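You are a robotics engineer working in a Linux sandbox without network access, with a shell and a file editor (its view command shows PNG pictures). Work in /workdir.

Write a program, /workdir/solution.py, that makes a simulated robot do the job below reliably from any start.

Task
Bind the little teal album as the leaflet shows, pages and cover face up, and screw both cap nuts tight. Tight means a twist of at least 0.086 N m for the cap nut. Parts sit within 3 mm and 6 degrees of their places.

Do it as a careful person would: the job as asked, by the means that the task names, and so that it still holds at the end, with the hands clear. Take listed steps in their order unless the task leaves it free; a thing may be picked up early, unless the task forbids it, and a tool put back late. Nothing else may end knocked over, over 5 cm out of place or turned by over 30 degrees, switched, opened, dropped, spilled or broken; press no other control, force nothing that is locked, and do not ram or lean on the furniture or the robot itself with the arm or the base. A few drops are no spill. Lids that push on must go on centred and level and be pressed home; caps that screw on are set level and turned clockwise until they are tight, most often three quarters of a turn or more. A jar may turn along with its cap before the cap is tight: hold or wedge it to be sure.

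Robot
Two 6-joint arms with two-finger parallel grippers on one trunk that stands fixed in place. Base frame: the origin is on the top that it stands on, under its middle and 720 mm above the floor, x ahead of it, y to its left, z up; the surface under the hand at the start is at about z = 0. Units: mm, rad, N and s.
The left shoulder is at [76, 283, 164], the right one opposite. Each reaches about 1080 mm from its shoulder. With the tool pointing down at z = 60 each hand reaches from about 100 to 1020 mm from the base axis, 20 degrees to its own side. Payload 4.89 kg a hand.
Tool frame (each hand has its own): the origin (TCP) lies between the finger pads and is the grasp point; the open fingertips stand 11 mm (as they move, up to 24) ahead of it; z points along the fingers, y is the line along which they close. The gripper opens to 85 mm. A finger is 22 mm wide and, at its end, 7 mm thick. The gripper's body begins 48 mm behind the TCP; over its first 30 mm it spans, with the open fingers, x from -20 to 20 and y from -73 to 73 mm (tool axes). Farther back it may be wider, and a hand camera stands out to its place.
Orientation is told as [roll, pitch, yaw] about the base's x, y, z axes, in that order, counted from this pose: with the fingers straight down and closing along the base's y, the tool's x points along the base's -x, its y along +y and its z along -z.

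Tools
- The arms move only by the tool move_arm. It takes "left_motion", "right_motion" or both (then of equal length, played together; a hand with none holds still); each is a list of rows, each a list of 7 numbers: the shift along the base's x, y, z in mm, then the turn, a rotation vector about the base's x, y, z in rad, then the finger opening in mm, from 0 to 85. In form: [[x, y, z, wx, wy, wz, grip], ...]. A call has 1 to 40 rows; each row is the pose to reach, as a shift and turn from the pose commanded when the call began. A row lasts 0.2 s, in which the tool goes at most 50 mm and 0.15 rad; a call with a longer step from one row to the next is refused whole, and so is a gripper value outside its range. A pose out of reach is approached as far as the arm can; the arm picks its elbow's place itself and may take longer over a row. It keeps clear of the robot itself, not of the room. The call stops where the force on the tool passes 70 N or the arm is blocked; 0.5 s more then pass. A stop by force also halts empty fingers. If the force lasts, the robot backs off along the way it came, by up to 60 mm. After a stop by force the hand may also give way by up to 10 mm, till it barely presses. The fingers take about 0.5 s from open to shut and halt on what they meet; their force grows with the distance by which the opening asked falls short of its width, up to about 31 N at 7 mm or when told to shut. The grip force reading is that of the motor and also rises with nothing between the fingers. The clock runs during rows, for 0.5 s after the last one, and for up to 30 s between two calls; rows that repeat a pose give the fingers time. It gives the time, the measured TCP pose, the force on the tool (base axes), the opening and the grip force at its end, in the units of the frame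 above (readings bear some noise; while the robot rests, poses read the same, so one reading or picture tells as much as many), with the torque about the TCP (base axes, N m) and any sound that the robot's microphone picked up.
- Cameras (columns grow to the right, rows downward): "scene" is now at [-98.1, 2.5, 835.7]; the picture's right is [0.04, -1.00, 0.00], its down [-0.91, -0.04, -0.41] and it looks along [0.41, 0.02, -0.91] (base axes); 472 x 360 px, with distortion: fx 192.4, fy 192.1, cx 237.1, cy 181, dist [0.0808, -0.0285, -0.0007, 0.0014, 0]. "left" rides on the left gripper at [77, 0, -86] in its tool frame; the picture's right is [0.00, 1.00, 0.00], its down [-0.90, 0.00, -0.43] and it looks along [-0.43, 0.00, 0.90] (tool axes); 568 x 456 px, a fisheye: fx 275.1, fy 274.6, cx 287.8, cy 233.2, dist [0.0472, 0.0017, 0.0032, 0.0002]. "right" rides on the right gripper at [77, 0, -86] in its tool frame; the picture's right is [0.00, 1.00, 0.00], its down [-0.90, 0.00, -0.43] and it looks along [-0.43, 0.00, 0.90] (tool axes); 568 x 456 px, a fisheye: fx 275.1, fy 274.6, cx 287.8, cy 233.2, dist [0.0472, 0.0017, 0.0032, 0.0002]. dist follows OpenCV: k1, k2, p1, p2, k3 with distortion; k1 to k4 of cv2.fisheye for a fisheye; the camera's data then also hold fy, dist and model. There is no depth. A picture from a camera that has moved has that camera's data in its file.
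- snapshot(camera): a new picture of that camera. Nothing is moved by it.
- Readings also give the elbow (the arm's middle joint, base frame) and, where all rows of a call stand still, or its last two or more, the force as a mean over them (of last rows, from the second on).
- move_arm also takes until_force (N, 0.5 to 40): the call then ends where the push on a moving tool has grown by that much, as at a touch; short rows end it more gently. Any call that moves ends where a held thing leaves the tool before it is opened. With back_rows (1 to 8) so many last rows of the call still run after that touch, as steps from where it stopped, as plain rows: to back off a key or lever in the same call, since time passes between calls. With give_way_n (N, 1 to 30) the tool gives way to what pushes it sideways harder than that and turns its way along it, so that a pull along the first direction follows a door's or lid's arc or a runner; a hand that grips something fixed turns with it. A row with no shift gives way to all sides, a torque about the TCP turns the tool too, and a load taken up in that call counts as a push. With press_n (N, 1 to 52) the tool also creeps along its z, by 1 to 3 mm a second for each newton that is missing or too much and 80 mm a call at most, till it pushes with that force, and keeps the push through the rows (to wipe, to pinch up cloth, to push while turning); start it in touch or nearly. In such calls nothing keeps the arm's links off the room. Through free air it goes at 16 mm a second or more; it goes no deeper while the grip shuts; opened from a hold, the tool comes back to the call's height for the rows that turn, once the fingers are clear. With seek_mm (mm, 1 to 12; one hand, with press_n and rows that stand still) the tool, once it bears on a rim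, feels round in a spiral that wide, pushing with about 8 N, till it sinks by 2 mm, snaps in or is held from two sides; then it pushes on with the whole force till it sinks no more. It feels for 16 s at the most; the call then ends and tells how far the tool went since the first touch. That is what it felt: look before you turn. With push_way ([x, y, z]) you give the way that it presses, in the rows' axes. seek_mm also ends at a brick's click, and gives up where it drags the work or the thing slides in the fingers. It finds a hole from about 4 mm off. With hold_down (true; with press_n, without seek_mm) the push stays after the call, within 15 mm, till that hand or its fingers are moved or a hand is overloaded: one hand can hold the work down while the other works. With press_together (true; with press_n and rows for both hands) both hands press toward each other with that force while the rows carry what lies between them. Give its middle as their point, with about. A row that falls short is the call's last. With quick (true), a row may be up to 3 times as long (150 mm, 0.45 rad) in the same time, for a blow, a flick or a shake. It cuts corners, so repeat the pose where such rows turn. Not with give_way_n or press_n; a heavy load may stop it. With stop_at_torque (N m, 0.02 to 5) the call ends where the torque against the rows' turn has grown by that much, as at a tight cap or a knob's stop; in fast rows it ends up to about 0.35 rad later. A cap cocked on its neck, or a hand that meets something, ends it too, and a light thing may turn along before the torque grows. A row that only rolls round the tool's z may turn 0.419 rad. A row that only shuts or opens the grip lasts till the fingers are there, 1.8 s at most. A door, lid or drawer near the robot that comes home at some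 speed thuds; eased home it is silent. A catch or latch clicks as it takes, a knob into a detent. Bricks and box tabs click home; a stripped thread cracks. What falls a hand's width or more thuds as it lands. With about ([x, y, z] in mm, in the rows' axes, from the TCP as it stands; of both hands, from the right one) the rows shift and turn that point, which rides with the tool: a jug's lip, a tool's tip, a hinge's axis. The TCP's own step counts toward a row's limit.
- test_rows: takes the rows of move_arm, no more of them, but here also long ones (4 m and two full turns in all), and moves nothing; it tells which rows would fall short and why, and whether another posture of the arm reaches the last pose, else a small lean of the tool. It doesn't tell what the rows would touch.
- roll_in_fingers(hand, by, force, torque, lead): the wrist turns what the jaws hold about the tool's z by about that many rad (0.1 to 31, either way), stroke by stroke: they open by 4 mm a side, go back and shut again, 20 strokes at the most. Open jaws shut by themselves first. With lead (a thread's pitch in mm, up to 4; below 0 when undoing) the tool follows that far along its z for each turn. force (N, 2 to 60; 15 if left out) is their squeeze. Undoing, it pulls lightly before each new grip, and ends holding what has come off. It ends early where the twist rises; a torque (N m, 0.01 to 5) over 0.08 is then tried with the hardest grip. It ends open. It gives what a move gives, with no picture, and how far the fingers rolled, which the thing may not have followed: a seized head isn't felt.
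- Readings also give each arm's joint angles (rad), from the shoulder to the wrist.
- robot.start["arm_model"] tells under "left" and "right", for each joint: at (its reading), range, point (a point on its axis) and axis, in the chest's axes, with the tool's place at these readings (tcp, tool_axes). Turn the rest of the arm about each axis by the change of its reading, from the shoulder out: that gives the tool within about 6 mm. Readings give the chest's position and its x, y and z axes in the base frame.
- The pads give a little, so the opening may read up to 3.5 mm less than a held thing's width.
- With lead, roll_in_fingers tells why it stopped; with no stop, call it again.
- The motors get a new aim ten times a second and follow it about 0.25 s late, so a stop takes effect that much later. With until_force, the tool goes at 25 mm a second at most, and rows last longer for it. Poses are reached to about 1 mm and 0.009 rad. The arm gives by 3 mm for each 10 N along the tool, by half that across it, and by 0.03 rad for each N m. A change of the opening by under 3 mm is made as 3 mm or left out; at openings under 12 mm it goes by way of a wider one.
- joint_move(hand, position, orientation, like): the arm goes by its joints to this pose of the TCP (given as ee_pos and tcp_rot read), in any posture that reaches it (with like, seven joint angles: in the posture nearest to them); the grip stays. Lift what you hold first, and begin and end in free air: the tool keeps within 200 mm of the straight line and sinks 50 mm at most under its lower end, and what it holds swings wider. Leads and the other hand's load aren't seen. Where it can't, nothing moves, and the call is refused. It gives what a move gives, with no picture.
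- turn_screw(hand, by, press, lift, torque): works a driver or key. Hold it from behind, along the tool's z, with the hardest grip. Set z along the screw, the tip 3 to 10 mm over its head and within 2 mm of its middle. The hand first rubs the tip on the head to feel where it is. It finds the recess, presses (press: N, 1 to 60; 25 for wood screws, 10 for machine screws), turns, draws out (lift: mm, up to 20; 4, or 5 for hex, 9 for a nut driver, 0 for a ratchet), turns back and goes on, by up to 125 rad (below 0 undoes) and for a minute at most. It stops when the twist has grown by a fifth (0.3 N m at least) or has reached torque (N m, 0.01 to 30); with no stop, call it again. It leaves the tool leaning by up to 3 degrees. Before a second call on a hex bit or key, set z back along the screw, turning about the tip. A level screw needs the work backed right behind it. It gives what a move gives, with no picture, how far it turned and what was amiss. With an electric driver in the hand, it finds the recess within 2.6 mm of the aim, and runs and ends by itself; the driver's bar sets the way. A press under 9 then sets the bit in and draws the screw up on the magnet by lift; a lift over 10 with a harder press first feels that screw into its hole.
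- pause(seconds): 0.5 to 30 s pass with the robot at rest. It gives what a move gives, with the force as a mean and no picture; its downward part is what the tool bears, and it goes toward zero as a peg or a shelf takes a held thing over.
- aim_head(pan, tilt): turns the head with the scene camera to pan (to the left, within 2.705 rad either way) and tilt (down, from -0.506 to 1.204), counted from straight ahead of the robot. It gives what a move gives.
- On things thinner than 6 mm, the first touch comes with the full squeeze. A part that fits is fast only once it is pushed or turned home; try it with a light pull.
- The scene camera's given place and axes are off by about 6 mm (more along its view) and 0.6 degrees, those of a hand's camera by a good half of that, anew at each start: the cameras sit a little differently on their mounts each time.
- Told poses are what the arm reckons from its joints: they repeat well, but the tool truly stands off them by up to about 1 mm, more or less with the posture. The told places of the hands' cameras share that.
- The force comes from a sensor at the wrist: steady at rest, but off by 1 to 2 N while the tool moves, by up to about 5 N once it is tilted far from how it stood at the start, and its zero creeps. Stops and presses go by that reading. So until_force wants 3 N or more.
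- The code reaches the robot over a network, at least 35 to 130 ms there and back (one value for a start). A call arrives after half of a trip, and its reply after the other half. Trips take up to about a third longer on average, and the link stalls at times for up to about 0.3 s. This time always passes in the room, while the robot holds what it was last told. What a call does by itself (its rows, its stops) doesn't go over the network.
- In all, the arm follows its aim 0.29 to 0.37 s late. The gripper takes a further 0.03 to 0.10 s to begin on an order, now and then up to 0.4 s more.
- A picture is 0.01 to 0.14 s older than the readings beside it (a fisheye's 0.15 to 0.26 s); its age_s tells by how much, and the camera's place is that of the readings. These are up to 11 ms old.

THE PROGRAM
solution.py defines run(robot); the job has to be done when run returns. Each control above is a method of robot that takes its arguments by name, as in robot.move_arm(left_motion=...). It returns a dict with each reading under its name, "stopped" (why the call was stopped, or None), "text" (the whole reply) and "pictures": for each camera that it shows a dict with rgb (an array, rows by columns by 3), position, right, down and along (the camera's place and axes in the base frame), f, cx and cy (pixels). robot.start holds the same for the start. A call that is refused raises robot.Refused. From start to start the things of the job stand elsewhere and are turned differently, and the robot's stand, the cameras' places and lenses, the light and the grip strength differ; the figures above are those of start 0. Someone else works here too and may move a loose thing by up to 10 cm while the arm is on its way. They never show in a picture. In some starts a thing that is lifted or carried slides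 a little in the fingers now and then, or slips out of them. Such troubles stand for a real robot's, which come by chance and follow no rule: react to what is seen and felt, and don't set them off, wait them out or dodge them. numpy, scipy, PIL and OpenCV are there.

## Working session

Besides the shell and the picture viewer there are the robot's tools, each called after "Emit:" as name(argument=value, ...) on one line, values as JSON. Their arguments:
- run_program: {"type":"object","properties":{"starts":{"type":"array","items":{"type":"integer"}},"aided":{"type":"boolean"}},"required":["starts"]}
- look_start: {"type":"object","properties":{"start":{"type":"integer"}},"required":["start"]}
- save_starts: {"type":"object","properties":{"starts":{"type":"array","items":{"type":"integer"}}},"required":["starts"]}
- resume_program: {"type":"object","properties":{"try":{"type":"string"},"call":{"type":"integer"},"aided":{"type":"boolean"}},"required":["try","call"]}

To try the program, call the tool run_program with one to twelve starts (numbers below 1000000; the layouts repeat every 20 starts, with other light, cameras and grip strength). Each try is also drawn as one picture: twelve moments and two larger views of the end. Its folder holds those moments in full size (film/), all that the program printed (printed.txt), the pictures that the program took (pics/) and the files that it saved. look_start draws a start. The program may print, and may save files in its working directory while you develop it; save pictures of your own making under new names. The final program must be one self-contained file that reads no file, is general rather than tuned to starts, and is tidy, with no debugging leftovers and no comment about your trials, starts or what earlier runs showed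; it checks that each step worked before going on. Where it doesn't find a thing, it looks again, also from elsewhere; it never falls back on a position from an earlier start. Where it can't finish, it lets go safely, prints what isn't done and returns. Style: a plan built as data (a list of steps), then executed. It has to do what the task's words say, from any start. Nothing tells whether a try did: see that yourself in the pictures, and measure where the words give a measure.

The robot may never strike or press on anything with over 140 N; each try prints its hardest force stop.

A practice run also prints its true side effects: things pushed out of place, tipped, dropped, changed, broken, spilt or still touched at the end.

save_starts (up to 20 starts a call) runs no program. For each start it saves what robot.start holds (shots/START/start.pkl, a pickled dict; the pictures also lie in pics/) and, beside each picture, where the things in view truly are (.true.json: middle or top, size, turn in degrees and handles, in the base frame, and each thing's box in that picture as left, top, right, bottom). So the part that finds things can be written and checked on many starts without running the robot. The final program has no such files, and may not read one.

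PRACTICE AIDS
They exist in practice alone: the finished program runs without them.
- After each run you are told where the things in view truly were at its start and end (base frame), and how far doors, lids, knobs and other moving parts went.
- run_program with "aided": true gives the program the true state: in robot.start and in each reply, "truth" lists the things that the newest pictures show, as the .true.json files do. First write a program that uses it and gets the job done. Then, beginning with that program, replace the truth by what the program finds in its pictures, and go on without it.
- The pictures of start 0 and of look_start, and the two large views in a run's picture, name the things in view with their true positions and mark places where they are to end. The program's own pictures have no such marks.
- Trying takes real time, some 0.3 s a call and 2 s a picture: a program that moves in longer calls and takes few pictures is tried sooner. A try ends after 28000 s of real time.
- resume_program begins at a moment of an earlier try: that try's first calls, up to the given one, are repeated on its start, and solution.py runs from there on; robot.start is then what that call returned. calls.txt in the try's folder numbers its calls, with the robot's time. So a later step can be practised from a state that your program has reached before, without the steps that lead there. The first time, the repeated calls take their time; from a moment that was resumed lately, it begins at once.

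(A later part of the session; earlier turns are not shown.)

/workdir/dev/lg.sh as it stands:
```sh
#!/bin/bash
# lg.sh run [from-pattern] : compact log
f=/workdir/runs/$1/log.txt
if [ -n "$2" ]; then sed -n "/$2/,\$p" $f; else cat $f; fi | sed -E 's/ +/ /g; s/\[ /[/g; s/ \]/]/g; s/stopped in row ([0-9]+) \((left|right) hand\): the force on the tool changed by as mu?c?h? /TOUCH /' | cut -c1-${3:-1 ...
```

Emit:
run_program(starts=[0,1,2,3,4,5,6,7])

```text
start 0: the program ran to its end; ended at 1631 s after 1011 calls; force stops 0; side effects: none; picture: runs/054_start0/film.png
truly, at the start (base frame, mm): yellow album page middle [367.0, -147.0, 18.0], turned -105.0 degrees; spacer strip middle [183.0, 208.0, 8.0], turned -17.0 degrees; pink album page middle [277.0, 348.0, 15.0], turned -122.0 degrees; spacer strip middle [264.0, -298.0, 21.0], turned 171.0 degrees; cream album page middle [339.0, 183.0, 15.0], turned 139.0 degrees; front cover middle [240.0, -345.0, 18.0], turned -88.0 degrees; cap nut middle [398.0, -250.0, 12.0], turned 81.0 degrees; cap nut middle [252.0, -133.0, 12.0], turned -104.0 degrees; album leaflet middle [520.0, -15.0, 133.0], turned -90.0 degrees; quilt square middle [768.0, -332.0, 160.0], its own corners [[923.0, -160.0, 160.0], [619.0, -178.0, 163.0], [624.0, -484.0, 161.0], [927.0, -468.0, 167.0]], 100% lying open; ironing board middle [770.0, -300.0, -281.0], turned -90.0 degrees; iron heat dial middle [770.0, 95.0, 238.0], turned to 0.0 degrees (shut 0.0, open 270.0); iron middle [770.0, 110.0, 235.0], turned -90.0 degrees; album project board middle [290.0, -15.0, 8.0], turned -90.0 degrees; back cover middle [250.0, -15.0, 20.0], turned -90.0 degrees
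truly, at the end (base frame, mm): yellow album page middle [238.0, -17.0, 14.0], turned -92.0 degrees; spacer strip middle [406.0, 334.0, 8.0], turned -17.0 degrees; pink album page middle [277.0, 349.0, 15.0], turned -122.0 degrees; spacer strip middle [270.0, -11.0, 11.0], turned -91.0 degrees; cream album page middle [339.0, 183.0, 15.0], turned 139.0 degrees; front cover middle [240.0, -344.0, 18.0], turned -88.0 degrees; cap nut middle [398.0, -249.0, 12.0], turned 81.0 degrees; cap nut middle [252.0, -131.0, 12.0], turned -103.0 degrees; quilt square middle [768.0, -332.0, 160.0], its own corners [[923.0, -160.0, 160.0], [619.0, -178.0, 163.0], [624.0, -484.0, 161.0], [927.0, -468.0, 167.0]], 100% lying open
truly, parts that move: iron heat dial turns from 0 (shut) to 270 (open) degrees: 0 at the start, 0 to 0 on the way, 0 at the end
Setback: the right hand was stopped: stopped in row 10 (right hand): the held thing left the tool; the commanded pose is now the measured one
Setback: the yellow page had to be pushed clear first
Setback: the yellow page had to be pushed clear first
Setback: the yellow page had to be taken off the album first
Setback: the spacer strip does not go over the posts
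Setback: the left hand was stopped: fell short
Setback: the left hand was stopped: stopped in row 6 (left hand): the held thing left the tool; the commanded pose is now the measured one
Setback: the fingers met something above the back cover
Setback: the spacer strip had to be pushed clear first
Setback: the spacer strip has moved
Setback: there is no room to grasp the spacer strip
Setback: the spacer strip has moved
Setback: the spacer strip did not stay on the posts
Setback: the spacer strip had to be pushed clear first
Setback: there is no room to grasp the spacer strip
Setback: the spacer strip did not stay on the posts
Setback: the spacer strip had to be pushed clear first
Setback: there is no room to grasp the album
Setback: there is no room to grasp the album
Setback: the spacer strip had to be pushed clear first
Setback: the spacer strip had to be pushed clear first
Setback: the album had to be put back in its jig
Setback: the fingers did not take hold of the spacer strip
Setback: the spacer strip had to be pushed clear first
Stopped: the spacer strip had to be pushed clear first. Not done: thread the spacer strip onto the posts; thread the pink page onto the posts; thread the spacer strip onto the posts; thread the cream page onto the posts

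start 1: the program ran to its end; ended at 1578 s after 979 calls; force stops 0; side effects: none; picture: runs/054_start1/film.png
truly, at the start (base frame, mm): yellow album page middle [369.0, -243.0, 15.0], turned 133.0 degrees; spacer strip middle [319.0, 64.0, 8.0], turned -39.0 degrees; pink album page middle [424.0, 289.0, 14.0], turned 167.0 degrees; spacer strip middle [216.0, -206.0, 7.0], turned -61.0 degrees; cream album page middle [359.0, 152.0, 15.0], turned 136.0 degrees; front cover middle [290.0, -395.0, 18.0], turned -88.0 degrees; cap nut middle [209.0, -158.0, 6.0], turned -73.0 degrees; cap nut middle [346.0, -441.0, 12.0], turned 152.0 degrees; quilt square middle [818.0, -382.0, 160.0], its own corners [[973.0, -210.0, 160.0], [669.0, -228.0, 163.0], [674.0, -534.0, 161.0], [977.0, -518.0, 167.0]], 100% lying open; ironing board middle [820.0, -350.0, -281.0], turned -90.0 degrees; iron heat dial middle [820.0, 45.0, 238.0], turned to 0.0 degrees (shut 0.0, open 270.0); iron middle [820.0, 60.0, 235.0], turned -90.0 degrees; album leaflet middle [570.0, -65.0, 133.0], turned -90.0 degrees
truly, at the end (base frame, mm): yellow album page middle [300.0, -66.0, 12.0], turned -90.0 degrees; pink album page middle [299.0, -66.0, 17.0], turned -90.0 degrees; cream album page middle [300.0, -66.0, 20.0], turned -90.0 degrees; front cover middle [290.0, -395.0, 18.0], turned -88.0 degrees; cap nut middle [209.0, -158.0, 6.0], turned -73.0 degrees; cap nut middle [346.0, -441.0, 12.0], turned 152.0 degrees; album leaflet middle [570.0, -65.0, 133.0], turned -90.0 degrees
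truly, parts that move: iron heat dial turns from 0 (shut) to 270 (open) degrees: 0 at the start, 0 to 0 on the way, 0 at the end
Setback: the spacer strip did not stay on the posts
Setback: there is no room to grasp the album
Setback: there is no room to grasp the album
Setback: there is no room to grasp the album
Setback: there is no room to grasp the album
Setback: there is no room to grasp the album
Setback: there is no room to grasp the album
Setback: there is no room to grasp the album
Setback: the spacer strip is not clearly seen
Setback: the album had to be put back in its jig
Setback: the spacer strip is no longer where it was
Setback: the pink page did not stay on the posts
Setback: the right hand was stopped: stopped in row 4 (right hand): the held thing left the tool; the commanded pose is now the measured one
Setback: the album had to be put back in its jig
Setback: the cream page sits askew in the fingers
Setback: the cream page does not go over the posts
Setback: the album had to be put back in its jig
Setback: the cream page had to be pushed clear first
Setback: the cream page had to be pushed clear first
Setback: the cream page had to be pushed clear first
Setback: the cream page sits askew in the fingers
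Setback: the cream page did not stay on the posts
Setback: the album had to be put back in its jig
The album is bound.

start 2: the program ran to its end; ended at 1307 s after 835 calls; force stops 0; side effects: none; picture: runs/054_start2/film.png
truly, at the start (base frame, mm): yellow album page middle [407.0, -160.0, 16.0], turned -93.0 degrees; spacer strip middle [311.0, 63.0, 16.0], turned -167.0 degrees; pink album page middle [362.0, 199.0, 15.0], turned -162.0 degrees; spacer strip middle [246.0, -288.0, 8.0], turned 155.0 degrees; cream album page middle [402.0, 4.0, 13.0], turned -108.0 degrees; front cover middle [290.0, -395.0, 18.0], turned -88.0 degrees; cap nut middle [241.0, -101.0, 12.0], turned 18.0 degrees; cap nut middle [236.0, 8.0, 12.0], turned -162.0 degrees; iron heat dial middle [820.0, 45.0, 238.0], turned to 0.0 degrees (shut 0.0, open 270.0); iron middle [820.0, 60.0, 235.0], turned -90.0 degrees; album leaflet middle [570.0, -65.0, 133.0], turned -90.0 degrees; quilt square middle [818.0, -382.0, 160.0], its own corners [[973.0, -210.0, 160.0], [669.0, -227.0, 163.0], [674.0, -534.0, 161.0], [977.0, -518.0, 167.0]], 100% lying open; ironing board middle [820.0, -350.0, -281.0], turned -90.0 degrees; album project board middle [340.0, -65.0, 8.0], turned -90.0 degrees; back cover middle [300.0, -65.0, 20.0], turned -90.0 degrees
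truly, at the end (base frame, mm): yellow album page middle [300.0, -66.0, 12.0], turned -90.0 degrees; pink album page middle [300.0, -66.0, 17.0], turned -90.0 degrees; spacer strip middle [319.0, -66.0, 18.0], turned -90.0 degrees; cream album page middle [299.0, -65.0, 20.0], turned -90.0 degrees; front cover middle [290.0, -395.0, 18.0], turned -88.0 degrees; cap nut middle [241.0, -101.0, 12.0], turned 18.0 degrees; cap nut middle [236.0, 8.0, 12.0], turned -162.0 degrees; album leaflet middle [570.0, -65.0, 133.0], turned -90.0 degrees
truly, parts that move: iron heat dial turns from 0 (shut) to 270 (open) degrees: 0 at the start, 0 to 0 on the way, 0 at the end
Setback: the spacer strip did not stay on the posts
Setback: the album had to be put back in its jig
Setback: the spacer strip is no longer where it was
Setback: the cream page does not go over the posts
Setback: the cream page does not go over the posts
Setback: the cream page does not go over the posts
Setback: the cream page is no longer where it was
Setback: the album had to be put back in its jig
Setback: the cream page does not lie down on the stack
Setback: the cream page had to be taken off the album first
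Setback: the fingers did not take hold of the cream page
The album is bound.

start 3: the program ran to its end; ended at 950 s after 579 calls; force stops 0; side effects: none; picture: runs/054_start3/film.png
truly, at the start (base frame, mm): yellow album page middle [351.0, -259.0, 9.0], turned 59.0 degrees; spacer strip middle [300.0, 29.0, 8.0], turned -174.0 degrees; pink album page middle [364.0, 369.0, 11.0], turned 160.0 degrees; spacer strip middle [415.0, -354.0, 15.0], turned -175.0 degrees; cream album page middle [349.0, 100.0, 13.0], turned 145.0 degrees; front cover middle [290.0, -395.0, 18.0], turned -88.0 degrees; cap nut middle [224.0, -14.0, 12.0], turned -30.0 degrees; cap nut middle [455.0, -451.0, 12.0], turned 162.0 degrees; album leaflet middle [570.0, -65.0, 133.0], turned -90.0 degrees; iron heat dial middle [820.0, 45.0, 238.0], turned to 0.0 degrees (shut 0.0, open 270.0); iron middle [820.0, 60.0, 235.0], turned -90.0 degrees; album project board middle [340.0, -65.0, 8.0], turned -90.0 degrees; back cover middle [300.0, -65.0, 20.0], turned -90.0 degrees; quilt square middle [818.0, -382.0, 160.0], its own corners [[973.0, -210.0, 160.0], [669.0, -228.0, 163.0], [674.0, -534.0, 161.0], [977.0, -518.0, 167.0]], 100% lying open; ironing board middle [820.0, -350.0, -281.0], turned -90.0 degrees
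truly, at the end (base frame, mm): yellow album page middle [330.0, -62.0, 14.0], turned -91.0 degrees; pink album page middle [330.0, -62.0, 19.0], turned -91.0 degrees; cream album page middle [330.0, -62.0, 23.0], turned -91.0 degrees; front cover middle [290.0, -395.0, 18.0], turned -88.0 degrees; cap nut middle [224.0, -14.0, 12.0], turned -30.0 degrees; cap nut middle [455.0, -451.0, 12.0], turned 162.0 degrees; album leaflet middle [570.0, -65.0, 133.0], turned -90.0 degrees
truly, parts that move: iron heat dial turns from 0 (shut) to 270 (open) degrees: 0 at the start, 0 to 0 on the way, 0 at the end
Setback: the spacer strip does not go over the posts
Setback: the album had to be put back in its jig
Setback: the spacer strip has moved
Setback: the album had to be put back in its jig
Setback: the album had to be put back in its jig
Setback: the album had to be put back in its jig
The album is bound.

start 4: the program ran to its end; ended at 713 s after 441 calls; force stops 0; side effects: none; picture: runs/054_start4/film.png
truly, at the start (base frame, mm): yellow album page middle [340.0, -224.0, 14.0], turned 118.0 degrees; spacer strip middle [214.0, -25.0, 6.0], turned 73.0 degrees; pink album page middle [356.0, 285.0, 15.0], turned 41.0 degrees; spacer strip middle [285.0, -262.0, 8.0], turned 107.0 degrees; cream album page middle [350.0, 115.0, 13.0], turned 71.0 degrees; front cover middle [290.0, -395.0, 18.0], turned -88.0 degrees; cap nut middle [248.0, -237.0, 12.0], turned -42.0 degrees; cap nut middle [222.0, -163.0, 12.0], turned 87.0 degrees; iron heat dial middle [820.0, 45.0, 238.0], turned to 0.0 degrees (shut 0.0, open 270.0); quilt square middle [818.0, -382.0, 160.0], its own corners [[973.0, -210.0, 160.0], [669.0, -228.0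, 163.0], [674.0, -534.0, 161.0], [977.0, -518.0, 167.0]], 100% lying open; iron middle [820.0, 60.0, 235.0], turned -90.0 degrees; album leaflet middle [570.0, -65.0, 133.0], turned -90.0 degrees; ironing board middle [820.0, -350.0, -281.0], turned -90.0 degrees
truly, at the end (base frame, mm): yellow album page middle [300.0, -65.0, 13.0], turned -91.0 degrees; pink album page middle [300.0, -66.0, 18.0], turned -91.0 degrees; cream album page middle [300.0, -66.0, 22.0], turned -91.0 degrees; front cover middle [290.0, -395.0, 18.0], turned -88.0 degrees; cap nut middle [248.0, -237.0, 12.0], turned -42.0 degrees; cap nut middle [222.0, -163.0, 12.0], turned 87.0 degrees; album leaflet middle [570.0, -65.0, 133.0], turned -90.0 degrees
truly, parts that move: iron heat dial turns from 0 (shut) to 270 (open) degrees: 0 at the start, 0 to 0 on the way, 0 at the end
Setback: the album had to be put back in its jig
Setback: the album had to be put back in its jig
Setback: the cream page did not stay on the posts
Setback: the album had to be put back in its jig
The album is bound.

start 5: the program ran to its end; ended at 3856 s after 2646 calls; force stops 2, the hardest at 70 N; side effects: none; picture: runs/054_start5/film.png
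truly, at the start (base frame, mm): yellow album page middle [409.0, -210.0, 16.0], turned -80.0 degrees; spacer strip middle [224.0, 64.0, 8.0], turned -27.0 degrees; pink album page middle [339.0, 293.0, 15.0], turned 71.0 degrees; spacer strip middle [310.0, -310.0, 17.0], turned 66.0 degrees; cream album page middle [350.0, 133.0, 14.0], turned 58.0 degrees; front cover middle [290.0, -395.0, 18.0], turned -88.0 degrees; cap nut middle [318.0, -251.0, 12.0], turned 58.0 degrees; cap nut middle [428.0, -379.0, 12.0], turned -35.0 degrees; quilt square middle [818.0, -382.0, 160.0], its own corners [[973.0, -210.0, 160.0], [669.0, -228.0, 163.0], [674.0, -534.0, 161.0], [977.0, -518.0, 167.0]], 100% lying open; iron heat dial middle [820.0, 45.0, 238.0], turned to 0.0 degrees (shut 0.0, open 270.0); iron middle [820.0, 60.0, 235.0], turned -90.0 degrees; ironing board middle [820.0, -350.0, -281.0], turned -90.0 degrees; album leaflet middle [570.0, -65.0, 133.0], turned -90.0 degrees; album project board middle [340.0, -65.0, 8.0], turned -90.0 degrees
truly, at the end (base frame, mm): yellow album page middle [300.0, -61.0, 13.0], turned -89.0 degrees; spacer strip middle [374.0, -19.0, 12.0], turned -74.0 degrees; pink album page middle [352.0, -24.0, 14.0], turned -76.0 degrees; cream album page middle [355.0, 133.0, 14.0], turned 55.0 degrees; front cover middle [291.0, -395.0, 18.0], turned -89.0 degrees; cap nut middle [318.0, -251.0, 12.0], turned 58.0 degrees; cap nut middle [428.0, -379.0, 12.0], turned -35.0 degrees; album leaflet middle [570.0, -65.0, 133.0], turned -90.0 degrees
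truly, parts that move: iron heat dial turns from 0 (shut) to 270 (open) degrees: 0 at the start, 0 to 0 on the way, 0 at the end
Setback: the spacer strip does not go over the posts
Setback: the spacer strip does not go over the posts
Setback: the spacer strip does not go over the posts
Setback: the spacer strip does not go over the posts
Setback: the spacer strip does not go over the posts
Setback: the right hand was stopped: stopped in row 1 (right hand): the force on the tool passed its limit at 70 N (the readings are from after the stop); the commanded pose is now the measured one
Setback: the right hand was stopped: stopped in row 4 (right hand): the force on the tool passed its limit at 70 N (the readings are from after the stop); the commanded pose is now the measured one
Setback: the spacer strip did not stay on the posts
Setback: the spacer strip had to be taken off the album first
Setback: the spacer strip does not go over the posts
Setback: the spacer strip does not go over the posts
Setback: the spacer strip does not go over the posts
Setback: the spacer strip does not go over the posts
Setback: the spacer strip does not go over the posts
Setback: the spacer strip does not go over the posts
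Setback: the spacer strip does not go over the posts
Setback: the spacer strip did not stay on the posts
Setback: the album had to be put back in its jig
Setback: the spacer strip does not lie down on the stack
Setback: the spacer strip had to be taken off the album first
Setback: the spacer strip did not stay on the posts
Setback: the spacer strip had to be taken off the album first
Setback: the spacer strip did not stay on the posts
Setback: the spacer strip had to be taken off the album first
Setback: the spacer strip did not stay on the posts
Setback: the spacer strip had to be taken off the album first
Setback: the spacer strip did not stay on the posts
Setback: the spacer strip had to be taken off the album first
Setback: the spacer strip did not stay on the posts
Setback: the fingers did not take hold of the spacer strip
Setback: the fingers met something above the spacer strip
Setback: the spacer strip had to be taken off the album first
Setback: the spacer strip did not stay on the posts
Setback: the spacer strip did not stay on the posts
Setback: the spacer strip had to be taken off the album first
Setback: the spacer strip did not stay on the posts
Setback: the spacer strip had to be taken off the album first
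Stopped: the spacer strip had to be taken off the album first. Not done: thread the spacer strip onto the posts; thread the cream page onto the posts

start 6: the program ran to its end; ended at 3441 s after 2037 calls; force stops 0; side effects: none; picture: runs/054_start6/film.png
truly, at the start (base frame, mm): yellow album page middle [395.0, -235.0, 19.0], turned -92.0 degrees; spacer strip middle [404.0, 357.0, 13.0], turned -97.0 degrees; pink album page middle [464.0, 214.0, 11.0], turned -178.0 degrees; spacer strip middle [270.0, -235.0, 8.0], turned 163.0 degrees; cream album page middle [375.0, 98.0, 17.0], turned 101.0 degrees; front cover middle [290.0, -395.0, 18.0], turned -88.0 degrees; cap nut middle [291.0, 115.0, 12.0], turned 30.0 degrees; cap nut middle [395.0, -371.0, 12.0], turned -81.0 degrees; iron heat dial middle [820.0, 45.0, 238.0], turned to 0.0 degrees (shut 0.0, open 270.0); iron middle [820.0, 60.0, 235.0], turned -90.0 degrees; album leaflet middle [570.0, -65.0, 133.0], turned -90.0 degrees; quilt square middle [818.0, -382.0, 160.0], its own corners [[973.0, -210.0, 160.0], [669.0, -228.0, 163.0], [674.0, -534.0, 161.0], [977.0, -518.0, 167.0]], 100% lying open; ironing board middle [820.0, -350.0, -281.0], turned -90.0 degrees; album project board middle [340.0, -65.0, 8.0], turned -90.0 degrees
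truly, at the end (base frame, mm): yellow album page middle [300.0, -66.0, 11.0], turned -91.0 degrees; pink album page middle [352.0, -67.0, 12.0], turned -91.0 degrees; cream album page middle [300.0, -66.0, 19.0], turned -90.0 degrees; front cover middle [290.0, -395.0, 18.0], turned -88.0 degrees; cap nut middle [291.0, 115.0, 12.0], turned 30.0 degrees; cap nut middle [395.0, -371.0, 12.0], turned -81.0 degrees; album leaflet middle [570.0, -65.0, 133.0], turned -90.0 degrees
truly, parts that move: iron heat dial turns from 0 (shut) to 270 (open) degrees: 0 at the start, 0 to 0 on the way, 0 at the end
 stopped: stopped in row 7 (right hand): the held thing left the tool; the commanded pose is now the measured one
Setback: the left hand was stopped: stopped in row 12 (left hand): the held thing left the tool; the commanded pose is now the measured one
Setback: the spacer strip did not stay on the posts
Setback: the fingers did not take hold of the spacer strip
Setback: the fingers met something above the spacer strip
Setback: the album had to be put back in its jig
Setback: the spacer strip does not lie down on the stack
Setback: the spacer strip had to be taken off the album first
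Setback: the pink page does not lie down on the stack
Setback: the pink page had to be taken off the album first
Setback: the pink page had to be pushed clear first
Setback: the pink page does not lie down on the stack
Setback: the pink page had to be taken off the album first
Setback: the right hand was stopped: stopped in row 6 (right hand): the held thing left the tool; the commanded pose is now the measured one
Setback: the pink page had to be pushed clear first
Setback: the right hand was stopped: stopped in row 7 (right hand): the held thing left the tool; the commanded pose is now the measured one
Setback: the pink page had to be taken off the album first
Setback: the pink page does not lie down on the stack
Setback: the pink page had to be taken off the album first
Setback: the pink page does not lie down on the stack
Setback: the pink page had to be taken off the album first
Setback: the right hand was stopped: stopped in row 6 (right hand): the held thing left the tool; the commanded pose is now the measured one
Setback: the pink page had to be pushed clear first
Setback: the pink page does not lie down on the stack
Setback: the pink page had to be taken off the album first
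Setback: the spacer strip did not stay on the posts
Setback: the spacer strip did not stay on the posts
Setback: the album had to be put back in its jig
Setback: the fingers met something above the spacer strip
Setback: the spacer strip had to be taken off the album first
Setback: the spacer strip does not lie down on the stack
Setback: the spacer strip had to be taken off the album first
Setback: the spacer strip does not lie down on the stack
Setback: the spacer strip had to be taken off the album first
Setback: the spacer strip does not lie down on the stack
Setback: the spacer strip had to be taken off the album first
Setback: the fingers met something above the back cover
The album is bound.

start 7: the program ran to its end; ended at 1059 s after 647 calls; force stops 1, the hardest at 70 N; side effects: none; picture: runs/054_start7/film.png
truly, at the start (base frame, mm): yellow album page middle [372.0, -252.0, 18.0], turned 48.0 degrees; spacer strip middle [218.0, 126.0, 7.0], turned 26.0 degrees; pink album page middle [451.0, 314.0, 12.0], turned 2.0 degrees; spacer strip middle [430.0, -382.0, 8.0], turned 107.0 degrees; cream album page middle [384.0, 134.0, 13.0], turned 175.0 degrees; front cover middle [290.0, -395.0, 18.0], turned -88.0 degrees; cap nut middle [224.0, 46.0, 12.0], turned 38.0 degrees; cap nut middle [211.0, -224.0, 6.0], turned -56.0 degrees; album leaflet middle [570.0, -65.0, 133.0], turned -90.0 degrees; quilt square middle [818.0, -382.0, 160.0], its own corners [[973.0, -210.0, 160.0], [669.0, -228.0, 163.0], [674.0, -534.0, 161.0], [977.0, -518.0, 167.0]], 100% lying open; ironing board middle [820.0, -350.0, -281.0], turned -90.0 degrees; iron heat dial middle [820.0, 45.0, 238.0], turned to 0.0 degrees (shut 0.0, open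 270.0); iron middle [820.0, 60.0, 235.0], turned -90.0 degrees; album project board middle [340.0, -65.0, 8.0], turned -90.0 degrees; back cover middle [300.0, -65.0, 20.0], turned -90.0 degrees
truly, at the end (base frame, mm): yellow album page middle [299.0, -64.0, 12.0], turned -90.0 degrees; spacer strip middle [318.0, -64.0, 18.0], turned -90.0 degrees; pink album page middle [299.0, -64.0, 17.0], turned -90.0 degrees; cream album page middle [299.0, -65.0, 20.0], turned -90.0 degrees; front cover middle [289.0, -395.0, 18.0], turned -88.0 degrees; cap nut middle [223.0, 46.0, 12.0], turned 38.0 degrees; cap nut middle [210.0, -224.0, 6.0], turned -56.0 degrees; album leaflet middle [570.0, -65.0, 133.0], turned -90.0 degrees
truly, parts that move: iron heat dial turns from 0 (shut) to 270 (open) degrees: 0 at the start, 0 to 0 on the way, 0 at the end
Setback: the yellow page did not stay on the posts
Setback: the yellow page had to be taken off the album first
Setback: the album had to be put back in its jig
Setback: the album had to be put back in its jig
Setback: the cream page did not stay on the posts
Setback: the album had to be put back in its jig
Setback: the cream page did not stay on the posts
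Setback: the cream page had to be taken off the album first
Setback: the album had to be put back in its jig
The album is bound.
```

```bash
cd /workdir; for s in 3 4 7 2; do echo "== $s"; dev/lg.sh 054_start$s | grep -E 'STRAY|album|posts \[|MISHAP|=====' | cut -c1-170; done
```

```text
== 3
[0] ===== find the album and its parts
[16] ===== thread the yellow page onto the posts
[25] STRAY unnoticed yellow page [3.12 -6.52 3.] hd -0.52 lean [0. 0.]
[25] album grasp [299.31 -64.83 8.8] hd -89.99 lean [-0. 0.] [299.31 -61.59 27.39] hd -89.99 lean [-9.2 -0.] 65.0 1.18
[25] ===== thread the spacer strip onto the posts
[53] MISHAP the spacer strip does not go over the posts
[56] album right yellow page [293.91 -68.05 10.8] hd -90.05 lean [-0. 0.] [0.47, 0.0]
[56] posts [0.22 1.02 -0.36 1.49] [0.4, 0.44]
[57] album? yellow page [293.78 -68.1 12.13] hd -90.12 lean [-1.2 1.9] 0.92 [3.27 -5.53 3.33]
[59] posts [-0.1 -0.22 0.32 -0.24] [0.6, 0.61]
[59] album grasp [293.59 -68.03 12.08] hd -90.04 lean [-1.1 2.] [293.7 -67.74 26.47] hd -90.04 lean [-1.1 0.6] 65.0 0.38
[59] MISHAP the album had to be put back in its jig
[62] album right yellow page [299.17 -64.97 10.8] hd -90.05 lean [-0. 0.] [0.93, 0.0]
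[62] posts [0.06 -0.01 0.17 -2.52] [0.5, 0.48]
[65] MISHAP the spacer strip has moved
[68] album right yellow page [299.01 -65.13 10.8] hd -90.14 lean [0. -0.] [0.92, 0.0]
[68] posts [0.38 -0.16 4.05 -1.61] [0.68, 0.4]
[78] STRAY bound spacer strip [-5.42 -9.09 3.] hd -2.97 lean [0. 0.]
[78] album grasp [299.31 -64.83 8.8] hd -89.99 lean [0. 0.] [299.31 -61.59 27.39] hd -89.99 lean [-9.2 -0.] 65.0 1.18
[78] ===== thread the pink page onto the posts
[80] album left spacer strip [311.29 -60.66 14.3] hd -92.93 lean [-0. -0.] [0.44, 0.34]
[80] posts [-2.37 2.28 -0.89 -0.1] [0.43, 0.31]
[81] album? spacer strip [405.36 -87.87 4.57] hd -86.68 lean [0.4 2.1] 1.0 [23.01 105.19 -4.74]
[83] posts [0.84 -4.67 -0.63 5.05] [0.08, 0.08]
[83] album? spacer strip [291.19 -59.64 12.65] hd -92.83 lean [0. 0.6] 0.73 [-5.01 -9.04 3.35]
[85] posts [-0.65 0.12 -0.8 -1.3] [0.64, 0.63]
[85] album grasp [291.11 -59.79 12.7] hd -92.77 lean [0.1 0.9] [291.35 -59.81 27.08] hd 87.23 lean [0.1 0.9] 65.0 0.03
[85] MISHAP the album had to be put back in its jig
[88] album left spacer strip [321.36 -65.16 14.3] hd -90.58 lean [-0. 0.] [0.65, 0.61]
[88] posts [-1.1 0.29 -0.53 -0.44] [0.71, 0.71]
[98] STRAY bound pink page [-10.92 2.97 3.] hd -0.99 lean [0. 0.]
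[98] album grasp [300.8 -65.06 9.3] hd -90.52 lean [0. 0.] [300.77 -68.22 27.39] hd 89.48 lean [9.2 -0.1] 65.0 0.75
[98] ===== thread the spacer strip onto the posts
[100] album right pink page [303.41 -54.52 15.8] hd -91.09 lean [0. -0.] [0.42, 0.06]
[100] posts [-0.15 0.18 -1.2 -1.05] [0.25, 0.3]
[101] album? pink page [303.38 -54.82 12.] hd -91.12 lean [-0.1 -1.2] 0.93 [-10.01 4.07 3.2]
[103] posts [-0.01 0.87 0.32 -1.04] [0.56, 0.56]
[103] album grasp [303.4 -54.9 12.17] hd -91.07 lean [-0. -1.5] [303.02 -54.89 26.81] hd -91.07 lean [-0. -1.5] 65.0 0.33
[103] MISHAP the album had to be put back in its jig
[106] album right pink page [298.84 -64.83 15.8] hd -90.19 lean [-0. -0.] [0.85, 0.18]
[106] posts [-0.19 0.72 0.22 -0.03] [0.71, 0.0]
[116] STRAY bound spacer strip [17.66 7.63 3.] hd 15.86 lean [0. 0.]
[116] album grasp [299.3 -64.83 8.8] hd -89.99 lean [0. 0.] [299.3 -61.59 27.39] hd -89.99 lean [-9.2 -0.] 65.0 1.18
[116] ===== thread the cream page onto the posts
[118] album left spacer strip [320.68 -65.73 19.3] hd -81.67 lean [0. 0.] [0.07, 0.0]
[118] posts [-1.01 2.87 0.33 -5.13] [0.37, 0.24]
[119] album? spacer strip [307.16 -82.33 13.8] hd -74.81 lean [-2.9 5.1] 0.81 [17.22 6.51 4.5]
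[121] posts [0.43 0.34 1.21 -0.57] [0.61, 0.63]
[121] album grasp [308.9 -81.74 10.15] hd -75.00 lean [-0.4 -5.1] [309.23 -84.34 28.04] hd 105.23 lean [7.6 0.6] 65.0 1.98
[121] MISHAP the album had to be put back in its jig
[124] album left spacer strip [320.64 -64.73 19.3] hd -89.55 lean [0. -0.] [0.6, 0.01]
[124] posts [-0.89 0.28 0.29 -0.18] [0.79, 0.63]
[135] STRAY bound cream page [-3.9 28.47 3.] hd -1.15 lean [0. 0.]
[135] album grasp [300.8 -65.06 9.3] hd -90.52 lean [0. 0.] [300.77 -68.22 27.39] hd 89.48 lean [9.2 -0.1] 65.0 0.75
[135] ===== take the hands away
== 4
[0] ===== find the album and its parts
[16] ===== thread the yellow page onto the posts
[25] ===== thread the spacer strip onto the posts
[38] STRAY bound spacer strip [-18.79 13.84 3.] hd -10.01 lean [0. 0.]
[38] album grasp [300.38 -64.94 9.1] hd -90.06 lean [0. 0.] [300.38 -61.78 27.19] hd -90.06 lean [-9.2 0.] 65.0 0.75
[38] ===== thread the pink page onto the posts
[40] album left spacer strip [326.04 -50.63 14.1] hd -91.41 lean [0. -0.] [0.11, 0.02]
[40] posts [0.94 0.62 -4.71 -2.21] [0.0, 0.2]
[41] album? spacer strip [315.48 -46.57 9.93] hd -99.96 lean [-0.8 -8.7] 0.76 [-18.97 15.38 0.83]
[43] posts [0.13 0.38 -0.13 -0.2] [0.6, 0.65]
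[43] album grasp [315.14 -46.76 11.04] hd -99.79 lean [-0.1 -5.9] [317.09 -36.4 27.07] hd 80.21 lean [-8.1 1.4] 65.0 1.7
[43] MISHAP the album had to be put back in its jig
[46] album left spacer strip [321.16 -66.43 14.1] hd -90.66 lean [0. -0.] [0.76, 0.33]
[46] posts [-0.14 0.31 0.31 0.83] [0.76, 0.65]
[57] STRAY unnoticed pink page [-24.62 16.8 3.] hd 12.43 lean [0. 0.]
[57] album grasp [301.25 -65.85 9.1] hd -90.34 lean [0. 0.] [301.23 -69.02 27.19] hd 89.66 lean [9.2 -0.1] 65.0 0.75
[57] ===== thread the spacer strip onto the posts
[59] album right pink page [306.31 -72.84 16.1] hd -77.67 lean [0. 0.] [0.07, 0.01]
[59] posts [-1.03 -1.96 2.68 -0.39] [0.38, 0.26]
[60] album? pink page [319.59 -40.85 11.25] hd -77.54 lean [1.9 -1.7] 0.94 [-24.1 19.19 2.15]
[62] posts [0.29 0.82 0.4 -0.02] [0.64, 0.62]
[62] album grasp [319.47 -40.78 11.23] hd -77.66 lean [2.1 -2.5] [316.26 -28.75 29.15] hd -77.36 lean [10.9 0.4] 65.0 0.74
[62] MISHAP the album had to be put back in its jig
[65] album right pink page [300.54 -65.3 16.1] hd -90.33 lean [0. -0.] [0.84, 0.13]
[65] posts [0.46 0.37 -0.3 -0.31] [0.69, 0.67]
[75] ===== thread the cream page onto the posts
[77] album left spacer strip [319.7 -65.95 19.1] hd -90.16 lean [-0. 0.] [0.65, 0.0]
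[77] posts [0.6 0.07 0.12 -0.51] [0.71, 0.6]
[88] STRAY unbound cream page [-14. 16.59 3.] hd -6.07 lean [0. 0.]
[88] album grasp [300.06 -65.99 9.1] hd -90.49 lean [0. 0.] [300.03 -69.16 27.19] hd 89.51 lean [9.2 -0.1] 65.0 0.75
[91] MISHAP the cream page did not stay on the posts
[94] album left spacer strip [321.49 -57.82 19.1] hd -96.97 lean [-0. -0.] [0.1, 0.01]
[94] posts [-0.94 2.53 -0.28 -3.38] [0.08, 0.12]
[95] album? front cover [290.57 -394.94 5.93] hd -88.01 lean [0.1 -0.4] 0.95 [329.02 -6.66 -3.17]
[95] album? cream page [317.12 -52.41 11.73] hd -96.44 lean [1.1 -4.1] 0.96 [-13.73 16.94 2.63]
[97] posts [0.45 1.58 0.3 -0.88] [0.65, 0.57]
[97] album grasp [317.15 -52.73 12.53] hd -96.42 lean [0.3 -4.4] [315.45 -55.86 29.95] hd 84.29 lean [9.4 -5.4] 65.0 0.73
[97] MISHAP the album had to be put back in its jig
[103] album right spacer strip [319.24 -66.64 19.1] hd -90.78 lean [-0. 0.] [0.21, 0.03]
[103] posts [-0.39 -0.2 -0.2 -0.62] [0.86, 0.83]
[107] ===== take the hands away
== 7
[0] ===== find the album and its parts
[16] ===== thread the yellow page onto the posts
[23] STRAY unbound yellow page [25.55 8.55 3.] hd 1.67 lean [0. 0.]
[23] album grasp [300.44 -65.43 9.2] hd -90.13 lean [0. -0.] [300.45 -62.25 27.39] hd -90.13 lean [-9.2 0.] 65.0 0.84
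[26] MISHAP the yellow page did not stay on the posts
[29] album right back cover [299.57 -66.79 9.2] hd -90.10 lean [0. -0.] [0.0]
[29] posts [2.47 1.19 -3.79 -0.23] [0.23, 0.52]
[30] album? spacer strip [410.75 -388.35 7.62] hd -73.21 lean [-0.4 2.7] 1.0 [322.66 111.05 -1.58]
[30] album? spacer strip [209.54 143.01 5.52] hd -154.04 lean [-2.3 -6.2] 0.86 [-208.23 -91.38 -3.68]
[30] album? pink page [450.07 311.78 11.35] hd 2.23 lean [0.1 8.3] 0.95 [-377.56 148.75 2.15]
[30] album? cream page [382.93 132.55 14.03] hd 174.63 lean [12.6 -1.3] 0.95 [-198.17 82.03 4.83]
[30] album? front cover [289.98 -395.52 15.97] hd -88.10 lean [0.1 -0.5] 0.99 [330.11 -9.7 6.77]
[30] album? yellow page [309.52 -90.37 11.01] hd -88.72 lean [-0.5 -1.7] 0.93 [24.91 9.13 1.81]
[32] posts [0.09 -0.38 0.72 -0.25] [0.69, 0.0]
[35] MISHAP the yellow page had to be taken off the album first
[38] album right back cover [300.3 -66.28 9.2] hd -91.11 lean [0. -0.] [0.0]
[38] posts [0. 0. 0. 0.] [0.0, 0.0]
[39] album? spacer strip [410.75 -388.35 7.62] hd -73.21 lean [-0.4 2.7] 1.0 [322.66 111.05 -1.58]
[39] album? spacer strip [209.54 143.01 5.52] hd -154.04 lean [-2.3 -6.2] 0.86 [-208.23 -91.38 -3.68]
[39] album? pink page [450.07 311.78 11.35] hd 2.23 lean [0.1 8.3] 0.95 [-377.56 148.75 2.15]
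[39] album? cream page [382.93 132.55 14.03] hd 174.63 lean [12.6 -1.3] 0.95 [-198.17 82.03 4.83]
[39] album? front cover [289.98 -395.52 15.97] hd -88.10 lean [0.1 -0.5] 0.99 [330.11 -9.7 6.77]
[39] album? yellow page [384.79 -86.03 6.3] hd -90.01 lean [0. 0.] 0.0 [20.4 84.39 -2.9]
[41] posts [0.69 -0.28 1.47 -0.43] [0.58, 0.56]
[41] album grasp [385.17 -86. 9.3] hd -89.89 lean [-0.2 -1.2] [384.79 -89.22 28.09] hd -89.70 lean [9. -1.1] 65.0 1.35
[41] MISHAP the album had to be put back in its jig
[47] album right back cover [302.7 -64.79 9.2] hd -90.21 lean [0. -0.] [0.0]
[47] posts [-0.09 -0.51 0.32 0.29] [0.75, 0.51]
[48] album? spacer strip [410.75 -388.35 7.62] hd -73.21 lean [-0.4 2.7] 1.0 [322.66 111.05 -1.58]
[48] album? spacer strip [210.61 145.84 2.53] hd -156.65 lean [0. -10.1] 0.86 [-211.07 -90.32 -6.67]
[48] album? pink page [450.07 311.78 11.35] hd 2.23 lean [0.1 8.3] 0.95 [-377.56 148.75 2.15]
[48] album? cream page [382.93 132.55 14.03] hd 174.63 lean [12.6 -1.3] 0.95 [-198.17 82.03 4.83]
[48] album? front cover [289.98 -395.52 15.97] hd -88.10 lean [0.1 -0.5] 0.99 [330.11 -9.7 6.77]
[48] album? yellow page [300.36 -65.74 11.36] hd -90.21 lean [-0.9 -1.1] 0.9 [0.31 -0.09 2.17]
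[52] ===== thread the spacer strip onto the posts
[54] album right yellow page [299.19 -65.64 11.2] hd -90.06 lean [0. -0.] [0.93, 0.0]
[54] posts [0.44 -0.44 1.15 -0.24] [0.68, 0.0]
[68] ===== thread the pink page onto the posts
[70] album left spacer strip [318.42 -66.4 14.3] hd -90.17 lean [-0. -0.] [0.75, 0.57]
[70] posts [-0.34 -0.16 -0.31 -0.53] [0.69, 0.65]
[79] ===== thread the spacer strip onto the posts
[89] STRAY bound spacer strip [4.25 -3.31 3.] hd -1.54 lean [0. 0.]
[89] album grasp [298.09 -66.69 9.3] hd -90.15 lean [0. 0.] [298.08 -69.86 27.39] hd 89.85 lean [9.2 -0.] 65.0 0.75
[89] ===== thread the cream page onto the posts
[91] album left spacer strip [315.66 -71.6 19.3] hd -91.46 lean [0. -0.] [0.43, 0.0]
[91] posts [-1.38 -4.34 0.51 1.08] [0.77, 0.31]
[92] album? spacer strip [295.66 -71.39 10.9] hd -91.64 lean [-1.1 -2.6] 0.86 [4.7 -2.42 1.6]
[94] posts [0.77 1.36 1.22 -0.44] [0.69, 0.6]
[94] album grasp [295.85 -71.26 10.95] hd -91.81 lean [-0.9 -2.4] [295.02 -74.1 28.75] hd 88.58 lean [8.3 -2.6] 65.0 0.73
[94] MISHAP the album had to be put back in its jig
[97] album left spacer strip [318.44 -66.53 19.3] hd -90.93 lean [0. -0.] [0.44, 0.01]
[97] posts [0.17 -0.16 0.24 -1.22] [0.65, 0.76]
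[115] MISHAP the cream page did not stay on the posts
[118] album right spacer strip [318.5 -70.92 19.2] hd -90.16 lean [0. -0.] [0.27, 0.03]
[118] posts [-0.73 -4.46 -0.71 -5.49] [0.54, 0.94]
[119] album? front cover [290.08 -395.5 5.97] hd -88.10 lean [0.1 -0.5] 0.99 [330.05 -9.39 -3.23]
[119] album? cream page [297.98 -71.72 11.29] hd -90.22 lean [-0.9 -1.5] 0.96 [6.27 -1.8 2.09]
[121] posts [0. 1.15 -0.08 -1.02] [0.58, 0.62]
[121] album grasp [299.52 -70.76 11.54] hd -90.16 lean [-1.1 -1.4] [299.11 -86.47 26.97] hd -90.16 lean [-1.1 -1.4] 65.0 0.56
[121] MISHAP the album had to be put back in its jig
[127] album right spacer strip [319.13 -66.02 19.2] hd -90.36 lean [0. -0.] [0.23, 0.04]
[127] posts [0.18 -0.11 -0.17 -0.62] [0.82, 0.88]
[132] MISHAP the cream page did not stay on the posts
[135] album right spacer strip [320.38 -66.23 19.2] hd -91.65 lean [-0. -0.] [0.1, 0.02]
[135] posts [0.07 4.08 3.39 -0.54] [0.15, 0.0]
[136] album? front cover [290.08 -395.5 5.97] hd -88.10 lean [0.1 -0.5] 0.99 [330.05 -9.39 -3.23]
[136] album? cream page [319.79 -65.9 11.93] hd -91.55 lean [0.7 -3.7] 0.97 [0.42 20.01 2.73]
[138] posts [-0.27 0.62 0.1 -1.08] [0.54, 0.55]
[141] MISHAP the cream page had to be taken off the album first
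[144] album right spacer strip [320.57 -65.65 19.2] hd -89.88 lean [-0. 0.] [0.2, 0.01]
[144] posts [-0.45 1.06 -0.19 0.58] [0.36, 0.31]
[145] album? spacer strip [311.1 -66. 11.03] hd -89.84 lean [0.1 -5.5] 0.9 [0.53 11.31 1.83]
[147] posts [-1.62 0.08 -0.61 -1.23] [0.62, 0.6]
[147] album grasp [310.39 -65.81 12.64] hd -89.98 lean [-0.2 -0.3] [310.32 -65.76 26.73] hd -89.98 lean [-0.2 -0.3] 65.0 0.04
[147] MISHAP the album had to be put back in its jig
[150] album right spacer strip [319.25 -64.81 19.2] hd -90.90 lean [-0. 0.] [0.51, 0.01]
[150] posts [-1.13 0.88 -0.64 -0.28] [0.56, 0.57]
[159] ===== take the hands away
== 2
[0] ===== find the album and its parts
[16] ===== thread the yellow page onto the posts
[25] ===== thread the spacer strip onto the posts
[33] STRAY unbound spacer strip [-9.96 13.44 3.] hd 1.01 lean [0. 0.]
[33] album grasp [299.85 -64.94 9.2] hd -89.97 lean [-0. 0.] [299.85 -68.1 27.29] hd 90.03 lean [9.2 0.] 65.0 0.75
[36] MISHAP the spacer strip did not stay on the posts
[39] album left yellow page [293.22 -54.5 11.2] hd -89.13 lean [-0. 0.] [0.08, 0.0]
[39] posts [-0.95 -2.44 -0.21 1.37] [0.52, 0.0]
[40] album? yellow page [313.16 -54.43 12.21] hd -89.16 lean [0.1 0.2] 0.68 [-10.5 13.31 3.01]
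[42] posts [0.26 0.79 0.57 -0.73] [0.56, 0.61]
[42] album grasp [313. -54.39 12.37] hd -89.20 lean [-0. -1.6] [312.59 -54.38 27.37] hd 90.80 lean [-0. -1.6] 65.0 0.18
[42] MISHAP the album had to be put back in its jig
[45] album left yellow page [299.92 -65.39 11.2] hd -90.27 lean [-0. 0.] [0.57, 0.0]
[45] posts [-0.08 -0.3 -0.31 -0.97] [0.65, 0.63]
[46] MISHAP the spacer strip is no longer where it was
[49] album right yellow page [298.91 -65.5 11.] hd -90.22 lean [-0. -0.] [0.57, 0.0]
[49] posts [0.08 -0.43 -0.35 -1.1] [0.64, 0.57]
[51] ===== thread the pink page onto the posts
[53] album left spacer strip [320.53 -65.73 14.2] hd -90.29 lean [-0. 0.] [0.8, 0.58]
[53] posts [-1.13 0.57 -1. -0.13] [0.7, 0.6]
[63] ===== thread the spacer strip onto the posts
[65] album right pink page [299.24 -64.97 16.] hd -90.01 lean [-0. -0.] [0.9, 0.17]
[65] posts [-0.47 0.13 -0.69 -1.] [0.73, 0.62]
[81] STRAY unnoticed spacer strip [2.3 4.34 3.] hd 0.73 lean [0. 0.]
[81] album grasp [298.7 -65.17 9.] hd -90.11 lean [0. 0.] [298.71 -61.98 27.29] hd -90.11 lean [-9.2 0.] 65.0 0.92
[81] ===== thread the cream page onto the posts
[103] MISHAP the cream page does not go over the posts
[106] album right spacer strip [322.22 -66.61 19.] hd -89.54 lean [0. 0.] [0.55, 0.0]
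[106] posts [2.38 -0.06 -0.31 0.13] [0.0, 0.26]
[107] album? spacer strip [303.99 -66.59 9.] hd -89.48 lean [-0.1 -8.2] 0.82 [1.4 5.29 -0.]
[109] album? front cover [289.79 -394.88 5.65] hd -88.03 lean [0.4 -0.6] 0.99 [329.72 -8.3 -3.35]
[109] album? cream page [384.16 -64.27 -3.8] hd -89.96 lean [0. 0.] 0.0 [-1.07 85.45 -12.8]
[111] posts [0.25 0.97 -0.77 -0.78] [0.06, 0.06]
[135] MISHAP the cream page does not go over the posts
[138] album right spacer strip [322.53 -66.29 19.] hd -89.67 lean [-0. -0.] [0.58, 0.0]
[138] posts [-1.15 -2.7 -0.17 -0.46] [0.4, 0.31]
[139] album? spacer strip [304.58 -66.36 8.59] hd -89.68 lean [0. -10.5] 0.74 [1.18 5.88 -0.41]
[141] album? front cover [289.79 -394.88 5.65] hd -88.03 lean [0.4 -0.6] 0.99 [329.72 -8.3 -3.35]
[141] album? cream page [384.16 -64.27 -3.8] hd -89.96 lean [0. 0.] 0.0 [-1.07 85.45 -12.8]
[143] posts [-0.75 0.79 0.98 3.33] [0.07, 0.08]
[173] MISHAP the cream page does not go over the posts
[176] album right spacer strip [324.38 -65.71 19.] hd -89.61 lean [-0. -0.] [0.4, 0.0]
[176] posts [0.49 0.26 0.4 0.79] [0.33, 0.24]
[177] album? spacer strip [306.04 -65.26 8.66] hd -90.21 lean [-0.2 -9.8] 0.77 [0.08 7.34 -0.34]
[179] album? front cover [289.79 -394.88 5.65] hd -88.03 lean [0.4 -0.6] 0.99 [329.72 -8.3 -3.35]
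[179] album? cream page [384.13 -24.27 -3.8] hd -89.96 lean [0. 0.] 0.0 [-41.07 85.35 -12.8]
[181] posts [0. 0. -2.15 -0.34] [0.0, 0.23]
[182] MISHAP the cream page is no longer where it was
[185] album right spacer strip [323.66 -65.32 19.] hd -90.30 lean [0. -0.] [0.44, 0.0]
[185] posts [0.32 0.34 0.12 -0.64] [0.36, 0.25]
[186] album? spacer strip [305.63 -65.41 8.99] hd -90.38 lean [-0.1 -8.5] 0.81 [0.23 6.93 -0.01]
[188] posts [0.76 0.22 0.64 -1.1] [0.65, 0.68]
[188] album grasp [303.5 -65.4 11.94] hd -90.28 lean [0. -0.4] [303.38 -65.41 26.67] hd -90.28 lean [0. -0.4] 65.0 0.04
[188] MISHAP the album had to be put back in its jig
[191] album right spacer strip [318.55 -64.98 19.] hd -90.60 lean [0. -0.] [0.57, 0.0]
[191] posts [0.57 0.37 0.23 -0.33] [0.71, 0.76]
[208] MISHAP the cream page does not lie down on the stack
[211] album right spacer strip [318.59 -65.43 19.] hd -90.04 lean [0. -0.] [0.32, 0.04]
[211] posts [0.59 0.87 0.56 -0.66] [0.7, 0.86]
[214] MISHAP the cream page had to be taken off the album first
[217] album right spacer strip [318.77 -65.53 19.] hd -90.16 lean [-0. -0.] [0.56, 0.0]
[217] posts [0.43 0.28 0.38 -0.42] [0.64, 0.75]
[219] MISHAP the fingers did not take hold of the cream page
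[222] album right spacer strip [318.88 -65.48 19.] hd -90.25 lean [0. -0.] [0.61, 0.0]
[222] posts [0.72 0.48 0.57 -0.32] [0.64, 0.81]
[235] ===== take the hands away
```

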